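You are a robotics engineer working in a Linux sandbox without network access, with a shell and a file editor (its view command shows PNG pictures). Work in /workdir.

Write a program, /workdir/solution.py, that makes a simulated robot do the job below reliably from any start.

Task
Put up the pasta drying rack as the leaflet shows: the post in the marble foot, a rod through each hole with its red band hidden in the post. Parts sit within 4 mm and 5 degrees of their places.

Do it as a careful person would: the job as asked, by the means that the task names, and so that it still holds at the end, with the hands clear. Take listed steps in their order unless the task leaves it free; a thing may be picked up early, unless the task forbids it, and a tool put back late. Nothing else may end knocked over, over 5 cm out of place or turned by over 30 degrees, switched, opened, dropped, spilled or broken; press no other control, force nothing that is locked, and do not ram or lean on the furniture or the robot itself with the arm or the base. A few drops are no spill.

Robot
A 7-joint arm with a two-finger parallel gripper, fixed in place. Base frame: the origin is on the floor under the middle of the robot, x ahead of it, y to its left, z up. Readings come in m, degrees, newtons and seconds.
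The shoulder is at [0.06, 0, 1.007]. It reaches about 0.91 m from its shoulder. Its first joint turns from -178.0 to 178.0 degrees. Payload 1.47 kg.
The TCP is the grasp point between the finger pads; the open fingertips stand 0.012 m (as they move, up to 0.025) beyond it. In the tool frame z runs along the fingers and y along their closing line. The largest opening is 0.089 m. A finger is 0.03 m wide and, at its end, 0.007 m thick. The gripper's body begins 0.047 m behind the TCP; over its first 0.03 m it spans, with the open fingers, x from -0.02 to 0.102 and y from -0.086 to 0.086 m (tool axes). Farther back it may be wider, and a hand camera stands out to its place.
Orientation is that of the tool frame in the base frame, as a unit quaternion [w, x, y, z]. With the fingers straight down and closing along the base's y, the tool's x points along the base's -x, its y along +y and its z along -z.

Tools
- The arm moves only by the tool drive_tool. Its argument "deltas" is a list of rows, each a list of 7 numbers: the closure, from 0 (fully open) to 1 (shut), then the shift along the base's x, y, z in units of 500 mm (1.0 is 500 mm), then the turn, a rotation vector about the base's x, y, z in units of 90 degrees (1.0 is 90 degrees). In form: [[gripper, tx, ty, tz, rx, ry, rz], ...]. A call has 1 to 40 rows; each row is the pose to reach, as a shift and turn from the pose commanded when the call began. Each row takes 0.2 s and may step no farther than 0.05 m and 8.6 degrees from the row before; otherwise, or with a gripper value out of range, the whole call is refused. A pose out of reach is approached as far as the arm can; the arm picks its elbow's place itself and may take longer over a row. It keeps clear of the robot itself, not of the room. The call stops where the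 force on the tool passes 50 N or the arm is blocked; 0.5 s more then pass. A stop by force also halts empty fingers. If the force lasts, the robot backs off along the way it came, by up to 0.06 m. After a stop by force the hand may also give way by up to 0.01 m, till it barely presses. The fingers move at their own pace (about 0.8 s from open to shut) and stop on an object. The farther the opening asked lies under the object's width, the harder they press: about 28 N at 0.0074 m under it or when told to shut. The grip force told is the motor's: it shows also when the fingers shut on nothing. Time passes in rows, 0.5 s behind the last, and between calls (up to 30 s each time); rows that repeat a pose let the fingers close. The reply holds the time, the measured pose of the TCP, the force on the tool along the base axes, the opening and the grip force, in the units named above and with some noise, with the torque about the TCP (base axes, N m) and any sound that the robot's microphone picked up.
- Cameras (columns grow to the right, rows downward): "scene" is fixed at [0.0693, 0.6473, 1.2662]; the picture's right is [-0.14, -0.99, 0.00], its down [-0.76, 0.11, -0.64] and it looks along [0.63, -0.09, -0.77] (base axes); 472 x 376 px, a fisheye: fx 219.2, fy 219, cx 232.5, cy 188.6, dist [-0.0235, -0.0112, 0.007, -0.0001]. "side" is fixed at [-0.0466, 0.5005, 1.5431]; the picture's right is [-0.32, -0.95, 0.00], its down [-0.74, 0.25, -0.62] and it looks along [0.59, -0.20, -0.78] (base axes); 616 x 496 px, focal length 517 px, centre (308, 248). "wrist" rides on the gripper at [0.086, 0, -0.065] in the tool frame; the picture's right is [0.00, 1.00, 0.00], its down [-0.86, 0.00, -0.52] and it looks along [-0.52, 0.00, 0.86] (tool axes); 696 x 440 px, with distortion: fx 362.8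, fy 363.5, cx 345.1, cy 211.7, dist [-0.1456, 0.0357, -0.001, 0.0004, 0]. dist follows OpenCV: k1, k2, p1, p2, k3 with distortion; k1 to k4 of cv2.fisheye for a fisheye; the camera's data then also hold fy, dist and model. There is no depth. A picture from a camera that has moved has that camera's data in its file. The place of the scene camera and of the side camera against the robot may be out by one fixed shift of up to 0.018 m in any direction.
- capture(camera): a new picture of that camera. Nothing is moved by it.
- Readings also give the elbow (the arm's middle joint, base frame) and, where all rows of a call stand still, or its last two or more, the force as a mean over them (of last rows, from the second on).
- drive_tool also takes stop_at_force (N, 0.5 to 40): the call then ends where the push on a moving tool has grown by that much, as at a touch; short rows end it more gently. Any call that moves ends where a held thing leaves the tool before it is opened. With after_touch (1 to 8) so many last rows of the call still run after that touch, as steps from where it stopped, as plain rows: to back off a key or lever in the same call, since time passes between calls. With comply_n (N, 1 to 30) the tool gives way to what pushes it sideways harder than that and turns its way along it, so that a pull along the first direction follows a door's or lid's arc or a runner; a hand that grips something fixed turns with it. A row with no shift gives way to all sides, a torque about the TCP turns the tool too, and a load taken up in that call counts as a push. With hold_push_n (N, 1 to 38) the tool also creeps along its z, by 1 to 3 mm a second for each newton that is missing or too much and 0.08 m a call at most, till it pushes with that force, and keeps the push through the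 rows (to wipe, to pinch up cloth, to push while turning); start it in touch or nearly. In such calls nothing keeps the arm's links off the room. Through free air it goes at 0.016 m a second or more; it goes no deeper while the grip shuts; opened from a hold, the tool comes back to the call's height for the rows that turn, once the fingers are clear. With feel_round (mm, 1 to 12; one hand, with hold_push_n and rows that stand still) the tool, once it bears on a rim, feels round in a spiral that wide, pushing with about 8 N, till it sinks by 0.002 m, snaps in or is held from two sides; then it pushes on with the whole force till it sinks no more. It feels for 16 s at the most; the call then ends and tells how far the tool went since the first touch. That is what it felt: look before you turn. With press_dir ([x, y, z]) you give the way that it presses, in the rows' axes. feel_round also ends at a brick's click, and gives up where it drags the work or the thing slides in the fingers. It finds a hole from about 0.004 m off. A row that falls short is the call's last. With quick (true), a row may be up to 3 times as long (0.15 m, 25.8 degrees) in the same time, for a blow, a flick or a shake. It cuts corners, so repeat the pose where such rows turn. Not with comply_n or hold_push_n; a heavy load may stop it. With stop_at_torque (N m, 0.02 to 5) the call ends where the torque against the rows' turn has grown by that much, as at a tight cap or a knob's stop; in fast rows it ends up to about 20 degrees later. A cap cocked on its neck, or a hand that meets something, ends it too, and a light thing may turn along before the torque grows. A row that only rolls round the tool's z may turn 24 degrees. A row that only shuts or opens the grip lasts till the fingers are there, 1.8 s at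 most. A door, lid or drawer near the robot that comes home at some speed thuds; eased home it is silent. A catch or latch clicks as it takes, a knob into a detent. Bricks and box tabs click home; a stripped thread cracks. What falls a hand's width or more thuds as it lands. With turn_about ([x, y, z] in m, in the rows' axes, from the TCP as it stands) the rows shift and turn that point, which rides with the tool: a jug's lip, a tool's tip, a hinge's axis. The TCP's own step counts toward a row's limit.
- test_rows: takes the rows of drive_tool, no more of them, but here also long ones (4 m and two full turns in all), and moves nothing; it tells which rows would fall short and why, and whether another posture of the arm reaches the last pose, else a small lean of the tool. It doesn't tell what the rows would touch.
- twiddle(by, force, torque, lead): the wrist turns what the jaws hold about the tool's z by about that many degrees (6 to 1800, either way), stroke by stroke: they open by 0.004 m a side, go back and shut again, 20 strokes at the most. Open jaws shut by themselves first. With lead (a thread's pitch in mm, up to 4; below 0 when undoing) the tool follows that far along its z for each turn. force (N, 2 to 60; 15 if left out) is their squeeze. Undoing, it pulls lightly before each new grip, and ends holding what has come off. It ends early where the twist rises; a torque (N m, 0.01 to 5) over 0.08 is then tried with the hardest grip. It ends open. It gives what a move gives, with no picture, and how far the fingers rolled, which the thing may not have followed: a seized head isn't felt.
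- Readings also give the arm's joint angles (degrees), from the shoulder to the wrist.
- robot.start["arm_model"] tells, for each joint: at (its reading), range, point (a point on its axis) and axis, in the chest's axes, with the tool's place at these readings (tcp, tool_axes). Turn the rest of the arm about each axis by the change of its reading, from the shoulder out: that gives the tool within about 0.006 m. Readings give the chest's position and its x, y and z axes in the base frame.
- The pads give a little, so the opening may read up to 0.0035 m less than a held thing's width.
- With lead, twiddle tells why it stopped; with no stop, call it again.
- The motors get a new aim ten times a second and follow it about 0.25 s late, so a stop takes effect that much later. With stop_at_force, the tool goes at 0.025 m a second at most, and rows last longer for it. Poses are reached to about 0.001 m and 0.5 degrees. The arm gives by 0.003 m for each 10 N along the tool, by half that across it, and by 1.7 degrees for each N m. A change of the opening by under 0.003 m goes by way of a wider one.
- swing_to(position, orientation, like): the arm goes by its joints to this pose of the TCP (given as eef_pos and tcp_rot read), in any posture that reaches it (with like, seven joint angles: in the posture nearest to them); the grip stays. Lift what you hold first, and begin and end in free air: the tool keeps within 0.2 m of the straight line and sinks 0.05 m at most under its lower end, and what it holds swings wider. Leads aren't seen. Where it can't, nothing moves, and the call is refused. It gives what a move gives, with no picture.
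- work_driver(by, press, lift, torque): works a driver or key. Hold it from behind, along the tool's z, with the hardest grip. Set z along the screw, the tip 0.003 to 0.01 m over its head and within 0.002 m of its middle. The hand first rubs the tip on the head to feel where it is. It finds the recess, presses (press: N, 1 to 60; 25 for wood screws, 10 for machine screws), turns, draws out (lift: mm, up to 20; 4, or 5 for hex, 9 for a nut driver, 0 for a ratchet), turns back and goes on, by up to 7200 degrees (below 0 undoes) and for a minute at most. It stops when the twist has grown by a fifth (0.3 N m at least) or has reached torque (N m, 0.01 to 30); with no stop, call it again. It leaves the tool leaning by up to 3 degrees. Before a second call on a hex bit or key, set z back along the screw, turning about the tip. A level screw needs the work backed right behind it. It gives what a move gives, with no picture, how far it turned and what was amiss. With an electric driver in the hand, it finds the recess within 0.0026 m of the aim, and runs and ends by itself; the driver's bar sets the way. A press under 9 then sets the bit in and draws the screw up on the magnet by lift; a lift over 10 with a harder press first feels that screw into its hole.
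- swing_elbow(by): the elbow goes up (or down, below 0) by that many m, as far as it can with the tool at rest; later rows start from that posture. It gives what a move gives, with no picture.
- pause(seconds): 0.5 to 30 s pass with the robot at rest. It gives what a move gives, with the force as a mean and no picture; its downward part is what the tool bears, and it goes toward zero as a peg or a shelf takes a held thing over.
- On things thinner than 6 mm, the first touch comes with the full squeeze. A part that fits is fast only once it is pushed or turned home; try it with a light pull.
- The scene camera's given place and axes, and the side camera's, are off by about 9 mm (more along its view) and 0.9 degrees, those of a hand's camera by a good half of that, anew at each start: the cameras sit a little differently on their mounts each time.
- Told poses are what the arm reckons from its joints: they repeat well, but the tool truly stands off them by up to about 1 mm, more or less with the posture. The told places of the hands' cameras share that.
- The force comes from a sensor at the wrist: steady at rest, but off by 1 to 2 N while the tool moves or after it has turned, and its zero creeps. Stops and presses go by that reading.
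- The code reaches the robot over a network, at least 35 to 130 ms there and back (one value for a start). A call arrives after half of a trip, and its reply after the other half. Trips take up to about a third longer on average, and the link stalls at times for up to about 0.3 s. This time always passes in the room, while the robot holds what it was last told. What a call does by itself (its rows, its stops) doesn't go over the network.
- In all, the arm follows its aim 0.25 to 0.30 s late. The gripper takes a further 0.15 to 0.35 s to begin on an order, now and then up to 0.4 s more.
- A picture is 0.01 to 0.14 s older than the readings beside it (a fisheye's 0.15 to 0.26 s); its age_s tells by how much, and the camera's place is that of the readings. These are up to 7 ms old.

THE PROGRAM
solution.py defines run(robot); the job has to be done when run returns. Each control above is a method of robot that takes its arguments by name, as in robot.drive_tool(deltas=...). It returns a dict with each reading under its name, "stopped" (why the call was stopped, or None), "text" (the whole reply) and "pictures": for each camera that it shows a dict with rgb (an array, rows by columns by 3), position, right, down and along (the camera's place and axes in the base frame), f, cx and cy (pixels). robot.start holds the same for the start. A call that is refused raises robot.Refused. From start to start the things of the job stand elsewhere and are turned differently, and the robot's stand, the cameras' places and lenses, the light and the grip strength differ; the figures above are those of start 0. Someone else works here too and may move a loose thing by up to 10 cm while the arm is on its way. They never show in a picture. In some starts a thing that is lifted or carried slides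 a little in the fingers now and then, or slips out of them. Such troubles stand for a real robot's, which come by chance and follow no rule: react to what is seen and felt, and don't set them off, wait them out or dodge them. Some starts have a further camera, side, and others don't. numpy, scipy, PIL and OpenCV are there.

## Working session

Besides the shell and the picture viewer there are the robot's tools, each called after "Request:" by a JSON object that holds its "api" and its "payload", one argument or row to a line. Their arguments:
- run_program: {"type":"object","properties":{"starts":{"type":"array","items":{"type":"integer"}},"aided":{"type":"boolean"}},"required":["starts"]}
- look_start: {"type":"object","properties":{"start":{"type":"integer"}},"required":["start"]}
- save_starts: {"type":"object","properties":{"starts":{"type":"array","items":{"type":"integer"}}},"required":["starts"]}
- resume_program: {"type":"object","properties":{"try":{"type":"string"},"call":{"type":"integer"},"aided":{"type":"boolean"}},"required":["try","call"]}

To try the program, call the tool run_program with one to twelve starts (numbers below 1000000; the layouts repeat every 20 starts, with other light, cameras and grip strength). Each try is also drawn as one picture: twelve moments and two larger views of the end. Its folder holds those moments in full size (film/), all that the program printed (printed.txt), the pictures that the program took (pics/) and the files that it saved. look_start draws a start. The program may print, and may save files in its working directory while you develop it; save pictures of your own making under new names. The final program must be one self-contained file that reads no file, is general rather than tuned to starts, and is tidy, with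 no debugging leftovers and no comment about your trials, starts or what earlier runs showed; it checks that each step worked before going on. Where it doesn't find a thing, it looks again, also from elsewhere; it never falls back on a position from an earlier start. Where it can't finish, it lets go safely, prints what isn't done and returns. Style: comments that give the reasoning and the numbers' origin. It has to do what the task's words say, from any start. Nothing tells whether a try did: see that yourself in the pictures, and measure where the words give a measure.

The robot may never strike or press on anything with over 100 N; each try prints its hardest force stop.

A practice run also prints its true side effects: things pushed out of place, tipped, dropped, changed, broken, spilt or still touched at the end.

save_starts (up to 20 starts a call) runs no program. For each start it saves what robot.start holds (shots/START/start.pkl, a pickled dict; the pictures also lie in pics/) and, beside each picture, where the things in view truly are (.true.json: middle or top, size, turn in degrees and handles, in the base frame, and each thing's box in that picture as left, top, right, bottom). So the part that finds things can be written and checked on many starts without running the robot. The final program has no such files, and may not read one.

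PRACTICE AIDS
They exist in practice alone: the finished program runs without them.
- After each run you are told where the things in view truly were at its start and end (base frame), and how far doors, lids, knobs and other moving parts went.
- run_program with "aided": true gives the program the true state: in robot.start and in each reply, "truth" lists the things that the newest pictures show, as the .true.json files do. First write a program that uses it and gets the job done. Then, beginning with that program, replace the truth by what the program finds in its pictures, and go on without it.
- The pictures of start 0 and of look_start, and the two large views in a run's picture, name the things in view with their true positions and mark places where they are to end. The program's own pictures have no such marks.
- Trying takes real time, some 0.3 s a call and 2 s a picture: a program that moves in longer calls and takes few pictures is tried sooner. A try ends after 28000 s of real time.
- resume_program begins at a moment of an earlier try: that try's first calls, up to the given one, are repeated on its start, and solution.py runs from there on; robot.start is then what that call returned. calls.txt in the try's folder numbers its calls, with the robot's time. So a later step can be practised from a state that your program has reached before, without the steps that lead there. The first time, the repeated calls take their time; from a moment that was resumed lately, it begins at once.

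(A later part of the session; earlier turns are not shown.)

View /workdir/pics/m.png

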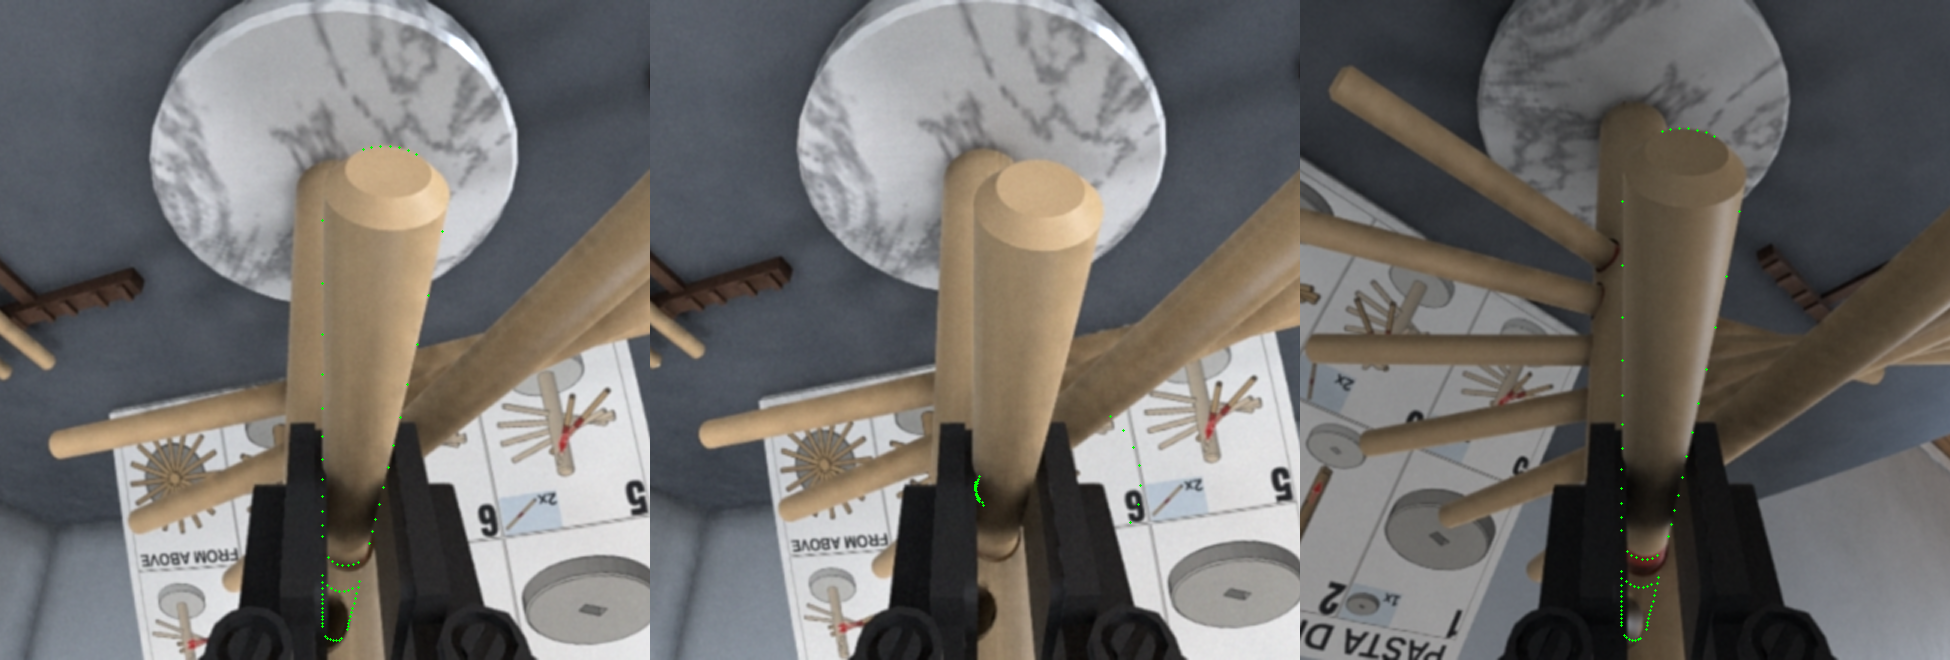

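```bash
cd /workdir; wc -l dev/p*.py; cat dev/p1*.py
```

```text
  115 dev/p1_geom.py
  338 dev/p2_edges.py
  155 dev/p3_find.py
  340 dev/p4_arm.py
  207 dev/p5_job.py
  452 dev/p6_work.py
    9 dev/plant.py
 1616 total
from collections import namedtuple
from contextlib import suppress
from functools import partial
from itertools import product, starmap

import cv2
import numpy as np
from scipy import ndimage
from scipy.spatial.transform import Rotation

# ---------------------------------------------------------------- the kit
# Measures of the furniture and the parts, in m and degrees.
TABLE_Z = 0.740
FOOT_R, FOOT_TOP = 0.085, TABLE_Z + 0.032
MOUTH = (0.0082, 0.0152)        # half sides of the socket
TENON = (0.008, 0.015)          # half sides of the post's tenon
TENON_LEN = 0.024
POST_R, POST_LEN = 0.018, 0.258  # the round part, from the tenon's shoulder up
HOLE_MOUTH = (0.0069, 0.0077)   # half width and half height of a hole's bevelled mouth
HOLES = range(8)
HOLE_Z = 0.105 + 0.019 * np.array(HOLES)
HOLE_TURN = 22.5 * np.array(HOLES) - 90
ROD_R, ROD_HALF, BAND_HALF = 0.006, 0.130, 0.016
BEVEL = 0.002                   # on the rods' ends, the post's top and the foot's rim
REST_Z = TABLE_Z + 0.018        # axis of a rod on its rest

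FULL_GAP = 0.089                # the gripper's largest opening

X, Y, Z = np.eye(3)


# ---------------------------------------------------------------- geometry
def unit(v):
    return v / np.maximum(np.linalg.norm(v, axis=-1, keepdims=True), 1e-12)


def turn(degrees):
    """Rotation matrix of a rotation vector in degrees."""
    return Rotation.from_rotvec(degrees, degrees=True).as_matrix()


def turn_between(a, b):
    """Rotation vector (degrees, outer axes) that takes the axes a to b."""
    return Rotation.from_matrix(b @ a.T).as_rotvec(degrees=True)


def level(azimuth):
    return turn(Z * azimuth)[:, 0]


def azimuth_of(v):
    return float(np.degrees(np.arctan2(v[1], v[0])))


def wrap(degrees, period=360):
    return (degrees + period / 2) % period - period / 2


class Pose:
    """A frame: origin p and axes R (as columns). a * b chains, a(x) maps points."""

    def __init__(self, p=(0, 0, 0), R=np.eye(3)):
        self.p, self.R = np.array(p, float), np.array(R, float)

    def __mul__(self, other):
        return Pose(self(other.p), self.R @ other.R)

    def __call__(self, points):
        return np.asarray(points) @ self.R.T + self.p

    def inv(self):
        return Pose(-self.p @ self.R, self.R.T)

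    def shifted(self, by):
        return Pose(self.p + by, self.R)

    def nudged(self, step):
        """Moved in its own axes by three shifts (m) and three turns (rad)."""
        return self * Pose(step[:3], turn(np.degrees(step[3:])))

    def offset(self, other):
        """The step by which nudged() reaches the other pose."""
        d = self.inv() * other
        return np.r_[d.p, Rotation.from_matrix(d.R).as_rotvec()]


def lying(point, azimuth):
    """Frame of a lying rod or post: z along it, x up."""
    along = level(azimuth)
    return Pose(point, np.column_stack([Z, np.cross(along, Z), along]))


def hand_axes(heading, tilt):
    """Fingers down, then leaning by tilt toward the heading; the camera is behind."""
    return turn(Z * heading) @ turn(Y * (180 - tilt))


def way_through(poses, length, angle):
    """The straight way through the poses, in steps of at most that length and angle."""
    way = list(poses[:1])
    for a, b in zip(poses, poses[1:]):
        shift, spin = b.p - a.p, turn_between(a.R, b.R)
        count = int(max(np.linalg.norm(shift) / length, np.linalg.norm(spin) / angle)) + 1
        way += [Pose(a.p + f * shift, turn(f * spin) @ a.R)
                for f in np.linspace(0, 1, count + 1)[1:]]
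    return way


def to_segment(points, a, b):
    """Distances of points from the segment a-b."""
    d = b - a
    share = np.sum((points - a) * d, -1, keepdims=True) / np.sum(d * d, -1, keepdims=True)
    return np.linalg.norm(points - a - np.clip(share, 0, 1) * d, axis=-1)
```

```bash
cd /workdir; cat dev/p2*.py
```

```text
# ---------------------------------------------------------------- pictures
# An edge is sought in the channel that falls across it, going outward.
RED, GREEN, WOOD = range(3)


def tip_depth(gap):
    """How far the fingertips stand beyond the TCP: an arc from shut to open."""
    return 0.0245 - 0.013 * (gap / FULL_GAP) ** 2


def finger_blocks(gap):
    """Corners (tool frame) of three blocks round one finger: tip, shank and knuckle."""
    y, z = gap / 2, tip_depth(gap)
    return [np.array([(x, y + dy, z - dz) for x in (-0.015, 0.015) for dy in ys for dz in zs])
            for ys, zs in (((0, 0.008), (0, 0.045)), ((0, 0.013), (0.013, 0.045)),
                           ((0.002, 0.021), (0.036, 0.055)))]


def sample(image, pixels):
    """Values of an image at a 2-D array of pixels; 0 outside it."""
    return cv2.remap(np.float32(image), np.float32(pixels), None, cv2.INTER_LINEAR)


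class View:
    """A picture of the hand's camera, taken with the arm at rest."""

    def __init__(self, picture, stance, gap, mount):
        self.stance, self.gap, self.mount = stance, gap, mount
        # What calibrating leaves unexplained, such as the rounding of the readings.
        self.jitter = Unknown(np.r_[[0.00025] * 3, np.radians([0.06] * 3)])
        self.focal = np.array([picture["f"], picture.get("fy", picture["f"])])
        self.centre = np.array([picture["cx"], picture["cy"]])
        self.dist = np.r_[picture.get("dist", []), np.zeros(5)][:5]
        self.rgb = cv2.GaussianBlur(np.float32(picture["rgb"]), (0, 0), 0.7)
        # Logarithms make edges alike in any light; the 4 quiets the grain in the dark.
        red, green, blue = np.moveaxis(np.log(self.rgb + 4), -1, 0)
        self.channels = np.dstack([red, green, 2 * (red - blue)])

    @property
    def camera(self):
        return self.stance.tool * self.mount.pose.nudged(self.jitter.off)

    def pixels(self, q):
        """Pixels of points in the camera's frame; far outside for those not ahead."""
        k1, k2, p1, p2, k3 = self.dist
        depth = np.maximum(q[..., 2], 0.4 * np.hypot(q[..., 0], q[..., 1]) + 1e-6)
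        x, y = q[..., 0] / depth, q[..., 1] / depth
        r2 = x * x + y * y
        k = 1 + r2 * (k1 + r2 * (k2 + r2 * k3))
        bent = np.stack([x * k + 2 * p1 * x * y + p2 * (r2 + 2 * x * x),
                         y * k + 2 * p2 * x * y + p1 * (r2 + 2 * y * y)], -1)
        return bent * self.focal + self.centre

    def project(self, points):
        return self.pixels(self.camera.inv()(points))

    def clear(self):
        """Mask of the pixels that the fingers don't cover."""
        mask = np.ones(self.rgb.shape[:2], np.float32)
        for side in (-1, 1):
            for block in finger_blocks(self.gap):
                corners = self.project(self.stance.tool(block * [1, side, 1]))
                cv2.fillConvexPoly(mask, cv2.convexHull(np.int32(corners)), 0)
        return mask


# ---------------------------------------------------------------- outlines
# An outline is a table of the edge points that show from an eye, in the part's own
# frame. Columns: the point, the edge's direction, the outward direction, the channel.
def edge_rows(points, along, outward, channel):
    rows = np.empty((len(points), 10))
    rows[:, :3], rows[:, 3:6], rows[:, 6:9], rows[:, 9] = points, along, outward, channel
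    return rows


def spokes(degrees):
    a = np.radians(degrees)
    return np.column_stack([np.cos(a), np.sin(a), 0 * a])


def flanks(eye, radius, heights):
    """The two lines along which the eye grazes a wooden cylinder round z."""
    half = np.degrees(np.arccos(min(1, radius / np.hypot(*eye[:2]))))
    return np.vstack([edge_rows(radius * n + np.outer(heights, Z), Z, n, WOOD)
                      for n in spokes(azimuth_of(eye) + np.array([-half, half]))])


def ring(eye, radius, height, outward, channel):
    """The middle of the half circle round z that faces the eye."""
    n = spokes(azimuth_of(eye) + np.linspace(-40, 40, 7))
    return edge_rows(radius * n + height * Z, np.cross(Z, n), outward * Z, channel)


def end_outline(eye, radius, height):
    """Which rim bounds a bevelled end depends on how steeply the eye looks along it."""
    out = np.sign(height)
    steep = (eye[2] - height) * out / np.hypot(*eye[:2])
    if abs(steep) < 1:
        radius -= BEVEL
    else:
        height -= out * BEVEL
    return ring(-np.sign(steep) * eye, radius, height, out, WOOD)


def rod_outline(eye):
    bare = np.linspace(BAND_HALF + 0.005, ROD_HALF - 0.006, 12)
    return np.vstack([flanks(eye, ROD_R, np.r_[-bare, bare]),
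                      *(ring(eye, ROD_R, s * BAND_HALF, -s, GREEN) for s in (-1, 1)),
                      *(end_outline(eye, ROD_R, s * ROD_HALF) for s in (-1, 1))])


def rim_outline(eye, near=None):
    """The foot's far rim, which stands sharply against the table. near adds the other
    half, at that height on the foot's side."""
    n = spokes(np.arange(0, 360, 6))
    rows = edge_rows(FOOT_R * n - BEVEL * Z, np.cross(Z, n), n, GREEN)
    far = n @ eye < FOOT_R - 0.005
    if near is None:
        return rows[far]
    rows[~far, 2] = near
    return rows


def foot_outline(eye):
    rows = [rim_outline(eye)]
    for out, along, a, b in ((X, Y, *MOUTH), (Y, X, *MOUTH[::-1])):
        line = np.outer(np.linspace(-0.8, 0.8, int(b / 0.001)) * b, along)
        rows += [edge_rows(s * a * out + line, along, -s * out, GREEN) for s in (-1, 1)]
    return np.vstack(rows)


def hole_outline(eye, k):
    """Rim of hole k on the side that faces the eye, where it isn't seen too flat."""
    axis = level(HOLE_TURN[k])
    axis = axis * np.sign(axis @ eye)
    spoke = spokes(np.arange(0, 360, 20))[:, :2] * HOLE_MOUTH
    across = spoke @ [np.cross(Z, axis), Z]
    points = across + HOLE_Z[k] * Z + np.outer(np.sqrt(POST_R ** 2 - spoke[:, 0] ** 2), axis)
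    normal = unit(points * [1, 1, 0])
    along = unit(np.cross(normal, across))
    rows = edge_rows(points, along, np.cross(normal, along), WOOD)
    return rows[np.sum(normal * unit(eye - points), 1) > 0.4]


def tenon_outline(eye):
    """Edges of the tenon's lower half between a face that shows and one that doesn't."""
    sides = [(X, TENON[0]), (Y, TENON[1]), (-X, TENON[0]), (-Y, TENON[1])]
    rows = [np.zeros((0, 10))]
    for (n, a), (m, b) in zip(sides, sides[1:] + sides[:1]):
        if (eye @ n > a) != (eye @ m > b):
            line = np.outer(np.linspace(-0.9, -0.55, 4) * TENON_LEN, Z)
            rows.append(edge_rows(a * n + b * m + line, Z, n + m, WOOD))
        if (eye @ n > a) != (eye[2] < -TENON_LEN):
            line = np.outer(np.linspace(-0.85, 0.85, int(b / 0.0015)) * b, m)
            rows.append(edge_rows(a * n - TENON_LEN * Z + line, m, n - Z, WOOD))
    return np.vstack(rows)


# The fifth hole shows from one side only, so the other seven serve as marks.
MARK_HOLES = [0, 1, 2, 3, 5, 6, 7]


def shaft_outline(eye):
    """The post without its tenon, as it stands in the foot."""
    rows = flanks(eye, POST_R, np.linspace(0.006, POST_LEN - 0.006, 50))
    for z, angle in zip(HOLE_Z, HOLE_TURN):     # a hole notches the flank
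        aside = rows[:, :3] @ level(angle + 90)
        rows = rows[np.hypot(aside, rows[:, 2] - z) > 0.009]
    return np.vstack([rows, end_outline(eye, POST_R, POST_LEN),
                      *(hole_outline(eye, k) for k in MARK_HOLES)])


def post_outline(eye):
    return np.vstack([shaft_outline(eye), tenon_outline(eye)])


# ---------------------------------------------------------------- fitting
# A shape: its outline, and the cylinder round z (from, to, radius) that it fills.
Shape = namedtuple("Shape", "outline low high radius")
ROD = Shape(rod_outline, -ROD_HALF, ROD_HALF, ROD_R)
POST = Shape(post_outline, -TENON_LEN, POST_LEN, POST_R)
FOOT = Shape(foot_outline, TABLE_Z - FOOT_TOP, 0, FOOT_R)
SHAFT = POST._replace(outline=shaft_outline, low=0)
RIM = FOOT._replace(outline=rim_outline)


class Unknown:
    """Numbers to be fitted: off from what was expected, by about slack at most."""

    def __init__(self, slack):
        self.slack, self.off = np.array(slack), np.zeros(len(slack))

    def correct(self, step):
        self.off = self.off + step


class Part(Unknown):
    """A part and where it is believed to be."""

    def __init__(self, shape, pose, slack=(0.01,) * 6):
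        self.shape = shape
        self.expect(pose, slack)

    def expect(self, pose, slack):
        """slack: how far the pose may be off, along (mm) and about (degrees) its axes."""
        super().__init__(np.r_[np.array(slack[:3]) / 1000, np.radians(slack[3:])])
        self.pose = self.prior = pose
        self.seen = self.agree = 0
        return self

    def correct(self, step):
        super().correct(step)
        self.pose = self.prior.nudged(self.off)

    @property
    def share(self):
        """Of the outline in view, the share that has an edge where the pose puts it.
        A handful of points proves nothing, so they count as 20 at least."""
        return self.agree / max(self.seen, 20)

    def distance(self, points):
        """How far points are outside the part."""
        x, y, z = np.moveaxis(self.pose.inv()(points), -1, 0)
        aside = np.hypot(x, y) - self.shape.radius
        beyond = np.maximum(self.shape.low - z, z - self.shape.high)
        return np.where(np.minimum(aside, beyond) > 0, np.hypot(aside, beyond),
                        np.maximum(aside, beyond))

    def hides(self, eye, points):
        """Which points this rod or post covers, or nearly so, as seen from the eye."""
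        eye, points = self.pose.inv()(eye), self.pose.inv()(points)
        sight = points - eye
        share = -(sight[:, :2] @ eye[:2]) / np.sum(sight[:, :2] ** 2, 1)
        nearest = eye + np.clip(share, 0, 1)[:, None] * sight
        return to_segment(nearest, self.shape.low * Z,
                          self.shape.high * Z) < self.shape.radius + 0.002


def match_edges(view, clear, part, reach, others):
    """Seek each outline point's edge within reach pixels. Gives the number of points
    in view, the distances to the edges found, and those distances' derivatives by the
    part's pose and by the camera's."""
    to_camera = view.camera.inv() * part.pose
    rows = part.shape.outline(to_camera.inv().p)
    q = to_camera(rows[:, :3])
    at = view.pixels(q)
    slope = np.stack([view.pixels(q + 1e-5 * e) - at for e in np.eye(3)], -1) / 1e-5
    along, outward = (np.einsum("nij,nj->ni", slope, rows[:, c:c + 3] @ to_camera.R.T)
                      for c in (3, 6))
    normal = unit(along)[:, ::-1] * [1, -1]
    normal *= np.sign(np.sum(normal * outward, 1))[:, None]
    steps = np.arange(-reach - 2.5, reach + 2.6, 0.5)
    line = at[:, None] + steps[:, None] * normal[:, None]
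    free = ndimage.minimum_filter1d(sample(clear, line), 7, axis=1) > 0.99
    in_view = free[:, len(steps) // 2].copy()
    for other in others:
        if other is not part:
            in_view &= ~other.hides(view.camera.p, part.pose(rows[:, :3]))
    index = np.arange(len(rows))
    falls = -np.gradient(sample(view.channels, line), 0.5, axis=1)
    # Wood is yellower than marble and walls, and brighter than all else.
    falls[..., WOOD] = np.maximum(falls[..., WOOD], falls[..., RED])
    fall = falls[index, :, np.int32(rows[:, 9])] * free
    # The nearer of two like edges wins. The channel picks the edge; the change of
    # plain colour, which is linear in how much of a pixel is covered, places it.
    score = fall * np.exp(-0.5 * (steps / reach) ** 2) * (np.abs(steps) <= reach)
    peak = np.clip(score.argmax(1), 4, len(steps) - 5)
    change = np.linalg.norm(np.gradient(sample(view.rgb, line), axis=1), axis=2)
    window = peak[:, None] + np.arange(-4, 5)
    weight = change[index[:, None], window]
    weight = np.maximum(weight - 0.5 * weight.max(1, keepdims=True), 0) + 1e-9
    distance = np.sum(weight * steps[window], 1) / weight.sum(1)
    found = in_view & (fall[index, peak] > 0.05)    # 5 % a pixel stands out of the grain
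    by_q = np.einsum("ni,nij->nj", normal, slope)
    by_point = by_q @ to_camera.R
    by_part = np.hstack([by_point, np.cross(rows[:, :3], by_point)])
    by_camera = -np.hstack([by_q, np.cross(q, by_q)])
    return in_view.sum(), distance[found], by_part[found], by_camera[found]


def fit(views, parts, reach, others=(), calibrate=False):
    """Move the parts till their outlines lie on the pictures' edges: Gauss-Newton with a
    shrinking search. others may hide them. To calibrate, the camera's mount and the
    joints' zeros are fitted too."""
    unknowns = list(parts)
    if calibrate:
        unknowns += [views[0].mount, views[0].stance.zeros, *(view.jitter for view in views)]
    stiffness = np.concatenate([u.slack ** -2.0 for u in unknowns])
    columns = dict(zip(unknowns, np.split(np.arange(len(stiffness)),
                                          np.cumsum([len(u.slack) for u in unknowns]))))
    clear = [view.clear() for view in views]
    for span in np.round(2 * np.r_[reach, np.geomspace(reach, 2, 6), 2, 2]) / 2:
        normal = np.diag(stiffness)
        pull = -stiffness * np.concatenate([u.off for u in unknowns])
        for part in parts:
            part.seen = part.agree = 0
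            for view, mask in zip(views, clear):
                seen, miss, by_part, by_camera = match_edges(view, mask, part, span, others)
                terms = {part: by_part}
                if calibrate:
                    terms[view.mount] = terms[view.jitter] = by_camera
                    terms[view.stance.zeros] = by_camera @ view.stance.twists(view.camera).T
                at = np.concatenate([columns[u] for u in terms])
                slopes = np.hstack(list(terms.values()))
                weighted = slopes.T / (1 + (miss / (0.5 * span)) ** 2) ** 2
                normal[np.ix_(at, at)] += weighted @ slopes
                pull[at] += weighted @ miss
                part.seen += seen
                part.agree += np.sum(np.abs(miss) < 1.2)
        steps = np.linalg.solve(normal, pull)
        for u in unknowns:
            u.correct(steps[columns[u]])
    trace_fit(views, parts)  #DEV


def nearness(views, clear, part, others):
    """A rough mark for a guess: points with an edge near count for it, others against."""
    matches = [match_edges(view, mask, part, 8, others) for view, mask in zip(views, clear)]
    return sum(np.sum(1 / (1 + (miss / 4) ** 2)) - 0.4 * seen for seen, miss, _, _ in matches)


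def refit(views, part, guesses, slack, others=()):
    """Fit a part from its believed pose and from the likeliest guesses; keep the best.
    A fit that stays near the believed pose has a head start, so that one stray edge
    doesn't carry it off, and what a view can't tell stays as it was."""
    others = [other for other in others if other is not part]
    clear = [view.clear() for view in views]
    rivals = sorted((Part(part.shape, pose, slack) for pose in guesses),
                    key=lambda rival: -nearness(views, clear, rival, others))[:6]
    rivals.insert(0, Part(part.shape, part.pose, slack))
    fit(views, rivals, 10, others)
    fit(views, [part.expect(part.pose, slack)], 4, others)
    best = max(part, *rivals,
               key=lambda p: 2 * p.agree - p.seen + 5 * (p is part) + 4 * (p is rivals[0]))
    part.pose, part.seen, part.agree = best.pose, best.seen, best.agree
    trace_fit(views, [part])  #DEV
```

```bash
cd /workdir; cat dev/p3*.py
```

```text
# ---------------------------------------------------------------- finding
class Plan:
    """A view redrawn from above, as if all in it lay at one height."""

    def __init__(self, view, height, cell):
        camera = view.camera
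        ahead = camera.R[:, 2] / -camera.R[2, 2]
        span = np.arange(-0.6, 0.6, cell)
        self.view, self.cell = view, cell
        self.points = (camera.p + (camera.p[2] - height) * ahead
                       + span[:, None, None] * X + span[None, :, None] * Y)
        pixels = view.project(self.points)
        self.valid = sample(view.clear(), pixels) > 0.99
        red, green, wood = np.moveaxis(sample(view.channels, pixels), -1, 0)
        # The least yellow third of a picture is grey (table, walls, marble), so its
        # tint is the camera's cast.
        grey = self.valid & (wood <= np.percentile(wood[self.valid], 35))
        self.bright, self.red, self.wood = (
            np.where(self.valid, c - np.median(c[grey]), 0) for c in (green, red - green, wood))

    def beside(self, image, by):
        """The image as it reads at a shift (m) from each cell."""
        return np.roll(image, -np.int32(np.round(by[:2] / self.cell)), (0, 1))

    def read(self, image, points):
        return sample(image, ((points - self.points[0, 0]) / self.cell)[..., 1::-1])

    def hides(self, eye, points):
        """Which points at the plan's height have wood in front of them."""
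        return self.read(ndimage.maximum_filter(self.wood, 3), points[None])[0] > 0.55

    def best(self, score):
        return self.points[np.unravel_index(np.argmax(score), score.shape)]


def grid(along, a, across, b):
    """The 2-D array of shifts a[i] * along + b[j] * across."""
    return np.reshape(a, (-1, 1, 1)) * along + np.reshape(b, (1, -1, 1)) * across


def find_foot(view):
    """The foot is the grey disc that is brighter than what lies round it. Its shape is
    FOOT where the empty socket shows, else RIM."""
    plan = Plan(view, FOOT_TOP, 0.003)
    grey = np.float32(plan.wood < 0.45)
    # Where wood is in the way, a wider blur fills in from round about.
    light, weight = (cv2.GaussianBlur(c, (0, 0), 1.5) + 0.05 * cv2.GaussianBlur(c, (0, 0), 5)
                     for c in (grey * plan.bright, grey))
    pale = light / (weight + 1e-3)
    steps = [plan.beside(pale, 0.074 * n) - plan.beside(pale, 0.104 * n)
             for n in spokes(np.arange(0, 360, 15))]
    score = np.sort(steps, 0)[3:12].mean(0)
    for _ in range(3):
        centre = plan.best(score)
        # Rods may hide the far rim. The light decides which edge of the near side shows.
        rims = [Part(FOOT._replace(outline=partial(rim_outline, near=near)), Pose(centre),
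                     (20, 20, 6, 0.01, 0.01, 0.01)) for near in (None, -BEVEL, FOOT.low)]
        fit([view], rims, 12, [plan])
        rim = max(rims, key=lambda rim: 2 * rim.agree - rim.seen)
        if rim.share > 0.7 and abs(rim.pose.p[2] - FOOT_TOP) < 0.025:
            return find_socket(view, rim) or Part(RIM, rim.pose)
        score[np.linalg.norm(plan.points - centre, axis=-1) < 0.05] = -1
    return None


def find_socket(view, rim):
    """The foot, turned so that its socket covers the darkest patch in its middle."""
    inside = grid(X, np.linspace(-1, 1, 9) * MOUTH[0], Y, np.linspace(-1, 1, 17) * MOUTH[1])
    turned = [rim.pose * Pose(R=turn(Z * a)) for a in range(0, 180, 3)]
    darkest = min(turned, key=lambda pose: sample(view.rgb, view.project(pose(inside))).sum())
    foot = Part(FOOT, darkest, (5, 5, 5, 0.01, 0.01, 10))
    fit([view], [foot], 4)
    return foot if foot.seen > 50 and foot.share > 0.8 else None


def find_leaflet(view, foot, outward):
    """The frame of the leaflet's lower edge, x toward its back: the longest step from
    dark to bright beyond the foot."""
    plan = Plan(view, TABLE_Z, 0.003)
    ranges = np.arange(0.11, 0.4, 0.003)
    found = []
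    for heading in outward + np.arange(-60, 61, 2):
        lines = grid(level(heading), ranges, level(heading + 90), np.linspace(-0.2, 0.2, 60))
        rise = np.diff(plan.read(plan.bright, foot.pose.p + lines).mean(1))
        found.append((rise.max(), heading, ranges[rise.argmax()]))
    rise, heading, distance = max(found)
    edge = foot.pose.p + distance * level(heading)
    return Pose([*edge[:2], TABLE_Z], turn(Z * heading)) if rise > 0.1 else None


def find_rods(view):
    """Loose rods: a red patch with a strip of wood running through it."""
    plan = Plan(view, REST_Z, 0.002)
    count, _, stats, centres = cv2.connectedComponentsWithStats(np.uint8(plan.red > 0.65))
    wood = np.clip(plan.wood, 0, 0.8) * (plan.red < 0.45)
    rods = []
    for n in range(1, count):
        if not 25 < stats[n, cv2.CC_STAT_AREA] < 300:     # a band covers 96 cells
            continue
        centre = plan.points[0, 0] + plan.cell * np.r_[centres[n][::-1], 0]
        headings = np.arange(0, 180, 1.0)
        lines = centre + spokes(headings)[:, None] * np.linspace(-0.125, 0.125, 80)[:, None]
        cover = plan.read(wood, lines).mean(1)
        if cover.max() < 0.3:
            continue
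        heading = headings[ndimage.gaussian_filter1d(cover, 1.5, mode="wrap").argmax()]
        rod = Part(ROD, lying(centre, heading), (6, 10, 10, 5, 2, 0.01))
        fit([view], [rod], 6)
        if rod.seen > 40 and rod.share > 0.65:
            rods.append(rod)
    return rods


def find_post(view):
    """The lying post: on the table or, had it fallen, across the rods or the foot."""
    heights = TABLE_Z + POST_R + np.array([0, 0.015, 0.03])
    return next(filter(None, (find_post_at(view, height) for height in heights)), None)


def find_post_at(view, height):
    """A wooden strip of the post's width and length, with little wood on both sides.
    The dark holes then tell which end is its top, and how it is rolled."""
    plan = Plan(view, height, 0.003)
    # What is out of sight may be wood or not.
    wood = np.float32(np.where(plan.valid, (plan.wood > 0.55) & (plan.red < 0.45), 0.5))
    span = plan.cell * np.arange(-50, 51)
    found = []
    for heading in range(0, 180, 2):
        along, across = (np.abs(grid(X, span, Y, span) @ level(heading + a)) for a in (0, 90))
        strip = (along < 0.141) & (across < 0.016)
        verge = (along < 0.150) & (across < 0.028) & ((across > 0.020) | (along > 0.143))
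        score = cv2.filter2D(wood, -1, strip / strip.sum() - 0.5 * verge / verge.sum())
        found.append((score.max(), heading, plan.best(score)))
    score, heading, centre = max(found, key=lambda f: f[0])
    if score < 0.65:
        return None
    rim = POST_R * spokes(HOLE_TURN[MARK_HOLES])
    guesses = []
    for way in (heading, heading + 180):
        for shift in np.arange(-0.012, 0.013, 0.003) - (POST_LEN - TENON_LEN) / 2:
            for roll in range(-90, 90, 6):
                pose = lying(centre, way) * Pose(shift * Z, turn(Z * roll))
                facing = rim @ unit(pose.inv()(view.camera.p) * [1, 1, 0]) / POST_R
                marks = (rim * np.sign(facing)[:, None])[:, None] + np.multiply.outer(
                    np.column_stack([HOLE_Z[MARK_HOLES], [0.08] * 7]), Z)
                hole, plain = sample(view.channels[..., RED], view.project(pose(marks))).T
                guesses.append((np.clip(plain - hole, 0, 1) @ facing ** 2, pose))
    posts = [Part(POST, pose, (4, 10, 10, 5, 2, 10))
             for _, pose in sorted(guesses, key=lambda g: -g[0])[:8]]
    fit([view], posts, 6)
    post = max(posts, key=lambda p: p.share)
    # The holes form a helix, so a fit that is a hole or two off still agrees to 3/4.
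    return post if post.seen > 80 and post.share > 0.8 else None
```

```bash
cd /workdir; cat dev/p4*.py
```

```text
# ---------------------------------------------------------------- the arm
class Setback(Exception):
    """A step didn't work out; the job takes stock and tries again."""


class OutOfReach(Setback):
    """The arm found no way to a pose, and hasn't met anything."""


class Chain:
    """The arm's kinematics, for many postures (rows of joint angles) at once."""

    def __init__(self, start):
        model = start["arm_model"]
        chest = Pose(start["chest position"], np.transpose(start["chest axes"]))
        self.at = np.array(model["at"])
        self.low, self.high = np.transpose(model["range"])
        self.points, self.axes = chest(model["point"]), unit(model["axis"] @ chest.R.T)
        self.tool = chest * Pose(
            model["tcp"], Rotation.from_matrix(np.transpose(model["tool_axes"])).as_matrix())
        self.shoulder = self.points[0]

    def place(self, q):
        """The tool's positions and axes, and each joint's point and axis."""
        R, p = np.tile(np.eye(3), (len(q), 1, 1)), np.zeros((len(q), 3))
        points, axes = np.empty((2, len(q), 7, 3))
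        for j, (point, axis) in enumerate(zip(self.points, self.axes)):
            points[:, j], axes[:, j] = p + R @ point, R @ axis
            R = R @ turn(np.outer(q[:, j] - self.at[j], axis))
            p = points[:, j] - R @ point
        return p + R @ self.tool.p, R @ self.tool.R, points, axes

    @staticmethod
    def slopes(p, points, axes):
        """How the tool shifts and turns with each joint; a radian counts as 0.3 m."""
        return np.concatenate([np.cross(axes, p[:, None] - points), 0.3 * axes], 2)

    def solve(self, pose, q, rounds):
        """Postures near q that reach the pose (damped least squares), and which do."""
        for _ in range(rounds):
            p, R, points, axes = self.place(q)
            spin = Rotation.from_matrix(pose.R @ R.transpose(0, 2, 1)).as_rotvec()
            miss = np.hstack([pose.p - p, 0.3 * spin])
            J = self.slopes(p, points, axes)
            step = J @ np.linalg.solve(J.transpose(0, 2, 1) @ J + 1e-4 * np.eye(6),
                                       miss[..., None])
            step = np.degrees(step[..., 0])
            step /= np.maximum(1, np.abs(step).max(1, keepdims=True) / 25)
            q = np.clip(q + step, self.low, self.high)
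        return q, np.linalg.norm(miss, axis=1) < 1e-3


class Stance(namedtuple("Stance", "told points axes zeros")):
    """The arm at one moment: the tool's pose as told, and each joint's point and axis.
    zeros.off is how far the joints truly stand from their readings (rad)."""

    def twists(self, frame):
        """How a frame on the tool shifts and turns, in its own axes, with each joint."""
        axes = self.axes @ frame.R
        return np.hstack([np.cross(frame.inv()(self.points), axes), axes])

    @property
    def error(self):
        """Takes a told pose of the tool to the true one."""
        return Pose().nudged(self.zeros.off @ self.twists(Pose()))

    @property
    def tool(self):
        return self.error * self.told


def hand_balls(gap):
    """Balls (x, y, z, radius; tool frame) that fill the hand: measured on pictures of it."""
    y, z = gap / 2, tip_depth(gap)
    half = [(x, y + 0.0035, z - dz, 0.0045) for x in (-0.011, 0, 0.011) for dz in (0.0045, 0.013)]
    half += [(x, y + 0.006, z - 0.026, 0.008) for x in (-0.009, 0.009)]
    half += [(0, y + 0.010, z - 0.046, 0.016), (0, y + 0.030, z - 0.066, 0.020),
             (0, 0.028, -0.068, 0.028), (0, 0.018, -0.105, 0.037), (0, 0.012, -0.140, 0.042)]
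    middle = [(0, 0, -0.068, 0.026), (-0.042, 0, -0.102, 0.026), (0.091, 0, -0.079, 0.023),
              (0.060, 0, -0.105, 0.015), (0, 0, -0.185, 0.052), (0, 0, -0.245, 0.058)]
    return np.vstack([half, np.multiply(half, [1, -1, 1, 1]), middle])


def laden_balls(shape, held):
    """The same, with a rod or the post in the fingers."""
    _, low, high, radius = shape
    axis = held(np.outer(np.linspace(low + radius / 2, high - radius / 2, 14), Z))
    return np.vstack([hand_balls(2 * radius), np.column_stack([axis, [radius] * len(axis)])])


def hand_room(poses, gap, parts):
    """How near the hand comes to any of the parts on its way through the poses."""
    balls = hand_balls(gap)
    centres = np.array([pose(balls[:, :3]) for pose in way_through(poses, 0.005, 2)])
    return min(((part.distance(centres) - balls[:, 3]).min() for part in parts), default=1)


class Room:
    """What the arm has to keep off: the table, the parts and the leaflet."""

    def __init__(self):
        self.parts, self.leaflet = [], None
        self.floor = TABLE_Z + 0.22     # till the table has been seen, keep well over it

    def distance(self, points):
        gaps = [points[..., 2] - self.floor] + [part.distance(points) for part in self.parts]
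        if self.leaflet:
            # Its face leans back by 28 degrees, up to 0.265 m over the table.
            back, _, up = np.moveaxis(self.leaflet.inv()(points), -1, 0)
            gaps.append(np.maximum(0.47 * up - 0.88 * back, up - 0.265))
        return np.min(gaps, 0)


class Arm:
    """The robot: its readings, straight moves, checked swings and pictures."""

    def __init__(self, robot, room):
        self.robot, self.room = robot, room
        self.chain = Chain(robot.start)
        self.dice = np.random.default_rng(0)
        self.whim = 0                   # how far chance sways the choice among options
        self.load = self.held = None    # the part in the fingers, and its pose in the tool
        # The first joint's zero only turns the whole room, the last one's the mount.
        self.zeros = Unknown(np.radians([0.01, 0.2, 0.2, 0.2, 0.2, 0.2, 0.01]))
        self.read(robot.start)
        self.order = self.stance.told   # the pose last commanded
        self.opening = FULL_GAP         # and the opening
        told = robot.start["pictures"]["wrist"]
        axes = np.column_stack([told[k] for k in ("right", "down", "along")])
        camera = Pose(told["position"], Rotation.from_matrix(axes).as_matrix())
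        self.mount = Part(None, self.pose.inv() * camera, (5, 5, 8, 0.8, 0.8, 0.8))

    @property
    def pose(self):
        return self.stance.tool

    @property
    def aim(self):
        return self.stance.error * self.order

    @property
    def closure(self):
        return float(np.clip(1 - self.opening / FULL_GAP, 0, 1))

    def read(self, reply):
        """Take in a reply; says whether the call was stopped."""
        w, x, y, z = reply["tcp_rot"]
        told = Pose(reply["eef_pos"], Rotation.from_quat([x, y, z, w]).as_matrix())
        self.joints, self.gap = np.array(reply["joint angles"]), reply["finger_gap"]
        _, _, points, axes = self.chain.place(self.joints[None])
        self.stance = Stance(told, points[0], axes[0], self.zeros)
        self.force = np.array(reply.get("mean force", reply["wrist_force"]))  #DEV
        self.moment = np.array(reply["moment"])  #DEV
        if reply["stopped"]:
            self.order = told
        if self.load:
            self.load.pose = self.pose * self.held
            if self.gap < self.load.shape.radius:
                self.load = None
                raise Setback("the part has left the fingers")
        return bool(reply["stopped"])

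    def bearing(self, point):
        return azimuth_of(point - self.chain.shoulder)

    def rest(self):
        self.read(self.robot.pause(seconds=0.5))

    def look(self):
        self.rest()     # the arm settles for half a second, and a picture is a little old
        picture = self.robot.capture(camera="wrist")["pictures"]["wrist"]
        gap = max(self.gap, 2 * self.load.shape.radius if self.load else 0)
        return View(picture, self.stance, gap, self.mount)

    def grip(self, gap):
        if gap != self.opening:
            self.opening = gap
            self.read(self.robot.drive_tool(deltas=[[self.closure, 0, 0, 0, 0, 0, 0]] * 2))

    def slide(self, *poses, limit=None, step=0.02):
        """Go straight through the poses; says whether the tool got there without the
        push on it growing by limit (N)."""
        way = way_through([self.order, *(self.stance.error.inv() * p for p in poses)], step, 5)
        guard = {"stop_at_force": limit} if limit else {}
        for first in range(1, len(way), 40):
            rows = [[self.closure, *((pose.p - self.order.p) / 0.5).tolist(),
                     *(turn_between(self.order.R, pose.R) / 90).tolist()]
                    for pose in way[first:first + 40]]
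            self.order = way[first + len(rows) - 1]
            if self.read(self.robot.drive_tool(deltas=rows, **guard)):
                return False
        return True

    def move(self, *poses, **how):
        """A straight move on which nothing is to be met."""
        if not self.slide(*poses, **how) or np.linalg.norm(self.pose.p - self.aim.p) > 0.006:
            raise Setback("a move fell short")

    def balls(self):
        """The hand as it is now, with its load."""
        return laden_balls(self.load.shape, self.held) if self.load else hand_balls(self.gap)

    def clearance(self, q, balls):
        """For each posture: the room left round the hand, and round the arm's links."""
        p, R, points, axes = self.chain.place(q)
        hand, radii = p[:, None] + balls[:, :3] @ R.transpose(0, 2, 1), balls[:, 3]
        elbow, wrist = points[:, 3:4], points[:, 5:6]
        forearm = wrist - np.array([0, 0.09, 0.18, 0.27])[:, None] * axes[:, 4:5]
        links = np.concatenate([forearm, elbow], 1)
        # The links are about 0.065 m in radius, as is the column under the shoulder.
        top = self.chain.shoulder
        own = np.minimum(to_segment(hand, top - Z, top), to_segment(hand, top, elbow))
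        own = np.minimum(own, to_segment(hand, forearm[:, 2:3], elbow))
        own = np.minimum((own - radii).min(1), to_segment(wrist[:, 0], top - Z, top) - 0.08)
        return ((self.room.distance(hand) - radii).min(1),
                np.minimum(self.room.distance(links).min(1), own) - 0.065)

    def postures(self, poses, balls):
        """Postures at the first pose from which the tool can go straight on through the
        others, as (strain, joint angles), the easiest first."""
        chain = self.chain
        seeds = self.dice.uniform([-70, -40, -80, 60, -170, -60, -170],
                                  [70, 60, 80, 150, 170, 120, 170], (250, 7))
        seeds[:, 0] += self.bearing(poses[0].p)
        seeds[:150, 4] /= 3
        q, reached = chain.solve(poses[0], np.vstack([seeds, self.joints]), 30)
        q = first = q[reached]
        if not len(q):
            return []
        strain = np.zeros(len(q))
        for pose in way_through(poses, 0.04, 10):
            q, reached = chain.solve(pose, q, 6)
            spare = np.minimum(q - chain.low, chain.high - q)
            room = self.clearance(q, balls)[1]
            p, _, points, axes = chain.place(q)
            agility = np.linalg.svd(chain.slopes(p, points, axes), compute_uv=False)[:, -1]
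            # Wanted: joints 25 degrees off their ends, 0.05 m round the links, and no
            # singular posture near, as swings from there are refused. Further, an elbow
            # that isn't swung out and a wrist that isn't turned over.
            wants = np.column_stack([spare / 25, room / 0.05, agility / 0.05])
            here = (3 * np.sum(np.maximum(1 - wants, 0) ** 2, 1) + axes[:, 3, 2] ** 2
                    + (q[:, 4] / 120) ** 2 + 2 * (q[:, 5] < 0))
            fine = reached & (room > 0.01) & (spare.min(1) > 4)
            strain = np.maximum(strain, np.where(fine, here, np.inf))
        strain += np.abs(first - self.joints).max(1) / 600
        return [(strain[n], first[n]) for n in np.argsort(strain) if strain[n] < np.inf]

    def least_cost(self, options, balls):
        """Cost plus strain of the best of travel()'s options; infinite if none will do."""
        return min((cost + strain for cost, poses in options.values()
                    for strain, _ in self.postures(poses, balls)), default=np.inf)

    def swings_clear(self, starts, ends, need):
        """Which of these swings by the joints leave the room that need(postures) asks.
        Where the tool strays or sinks more than swing_to allows, the robot would choose a
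        way of its own, so those are out too."""
        q = np.linspace(starts, ends, 40, axis=1).reshape(-1, 7)
        roomy = np.minimum(*self.clearance(q, self.balls())) > need(q)
        p = self.chain.place(q)[0].reshape(-1, 40, 3)
        strays = to_segment(p, p[:, :1], p[:, -1:] + 1e-6).max(1) > 0.18
        sinks = p[:, :, 2].min(1) < np.minimum(p[:, 0, 2], p[:, -1, 2]) - 0.04
        return roomy.reshape(-1, 40).all(1) & ~strays & ~sinks

    def stopovers(self, goal, count=120):
        """Postures by which a detour may go: each joint some way to the goal, and the tool
        over the direct swing. It stays within 0.07 m of that, as the walls are unknown."""
        chain, dice = self.chain, self.dice
        share = np.clip(dice.uniform(-0.5, 1.5, (count, 1)), 0, 1)
        p = chain.place(self.joints + share * (goal - self.joints))[0]
        p += np.c_[dice.uniform(-0.07, 0.07, (count, 2)), 0.35 * dice.random(count) ** 2]
        shares = np.clip(share + dice.normal(0, 0.25, (count, 7)), 0, 1)
        q = self.joints + shares * (goal - self.joints) + dice.normal(0, 8, (count, 7))
        q, _ = chain.solve(Pose(p, chain.place(q)[1]), q, 10)
        return np.clip(q, chain.low + 8, chain.high - 8)

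    def route(self, goal, margin):
        """Postures to swing through, ending with the goal, that leave this margin (less
        near a tight end); None if no such way is found."""
        ends = np.array([self.joints, goal])
        room = np.minimum(*self.clearance(ends, self.balls()))

        def need(q):
            away = np.abs(q[:, None] - ends).max(2)
            return np.minimum((room - 0.004 + 0.0004 * away).min(1), margin)

        def length(stops):
            return np.linalg.norm(np.diff([self.joints, *stops, goal], axis=0), axis=1).sum()

        if self.swings_clear(ends[:1], ends[1:], need)[0]:
            return [goal]
        stops = self.stopovers(goal)
        out, on = (self.swings_clear(stops, end, need) for end in ends)
        if np.any(out & on):
            return [min(stops[out & on], key=lambda stop: length([stop])), goal]
        pairs = np.array(sorted(product(stops[out], stops[on]), key=length)[:200])
        if len(pairs):
            pairs = pairs[self.swings_clear(pairs[:, 0], pairs[:, 1], need)]
        return [*pairs[0], goal] if len(pairs) else None

    def swing(self, goal):
        """The robot leaves the direct swing if that tips a load by over 20 degrees on the
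        way. In pieces of 70 degrees it doesn't."""
        pieces = int(np.linalg.norm(goal - self.joints) / 70) + 1 if self.load else 1
        way = np.linspace(self.joints, goal, pieces + 1)[1:]
        for q, p, R, points, axes in zip(way, *self.chain.place(way)):
            order = Stance(None, points, axes, self.zeros).error.inv() * Pose(p, R)
            x, y, z, w = Rotation.from_matrix(order.R).as_quat().tolist()
            reply = self.robot.swing_to(position=order.p.tolist(), orientation=[w, x, y, z],
                                        like=q.tolist())
            self.order = order
            if self.read(reply):
                raise Setback("a swing was stopped")

    def travel(self, options):
        """options: for each name, a cost and the poses that are to follow one another.
        Swing to the first pose of the best and return its name; None if there is no way."""
        ranked, tried = [], []
        for name, (cost, poses) in options.items():
            cost += self.whim * self.dice.random()
            ranked += [(cost + strain, name, q) for strain, q in self.postures(poses, self.balls())]
        for strain, name, goal in sorted(ranked, key=lambda entry: entry[0]):
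            if len(tried) == 8:
                break
            if any(np.abs(goal - other).max() < 25 for other in tried):
                continue
            tried.append(goal)
            # The wider margin allows for a rod that swings round in the fingers.
            way = self.route(goal, 0.04) or self.route(goal, 0.02)
            trace("travel", name, round(strain, 2), np.int32(goal), way and len(way))  #DEV
            if way is None:
                continue
            try:
                for q in way:
                    self.swing(q)
                return name
            except self.robot.Refused:
                continue
        return None
```

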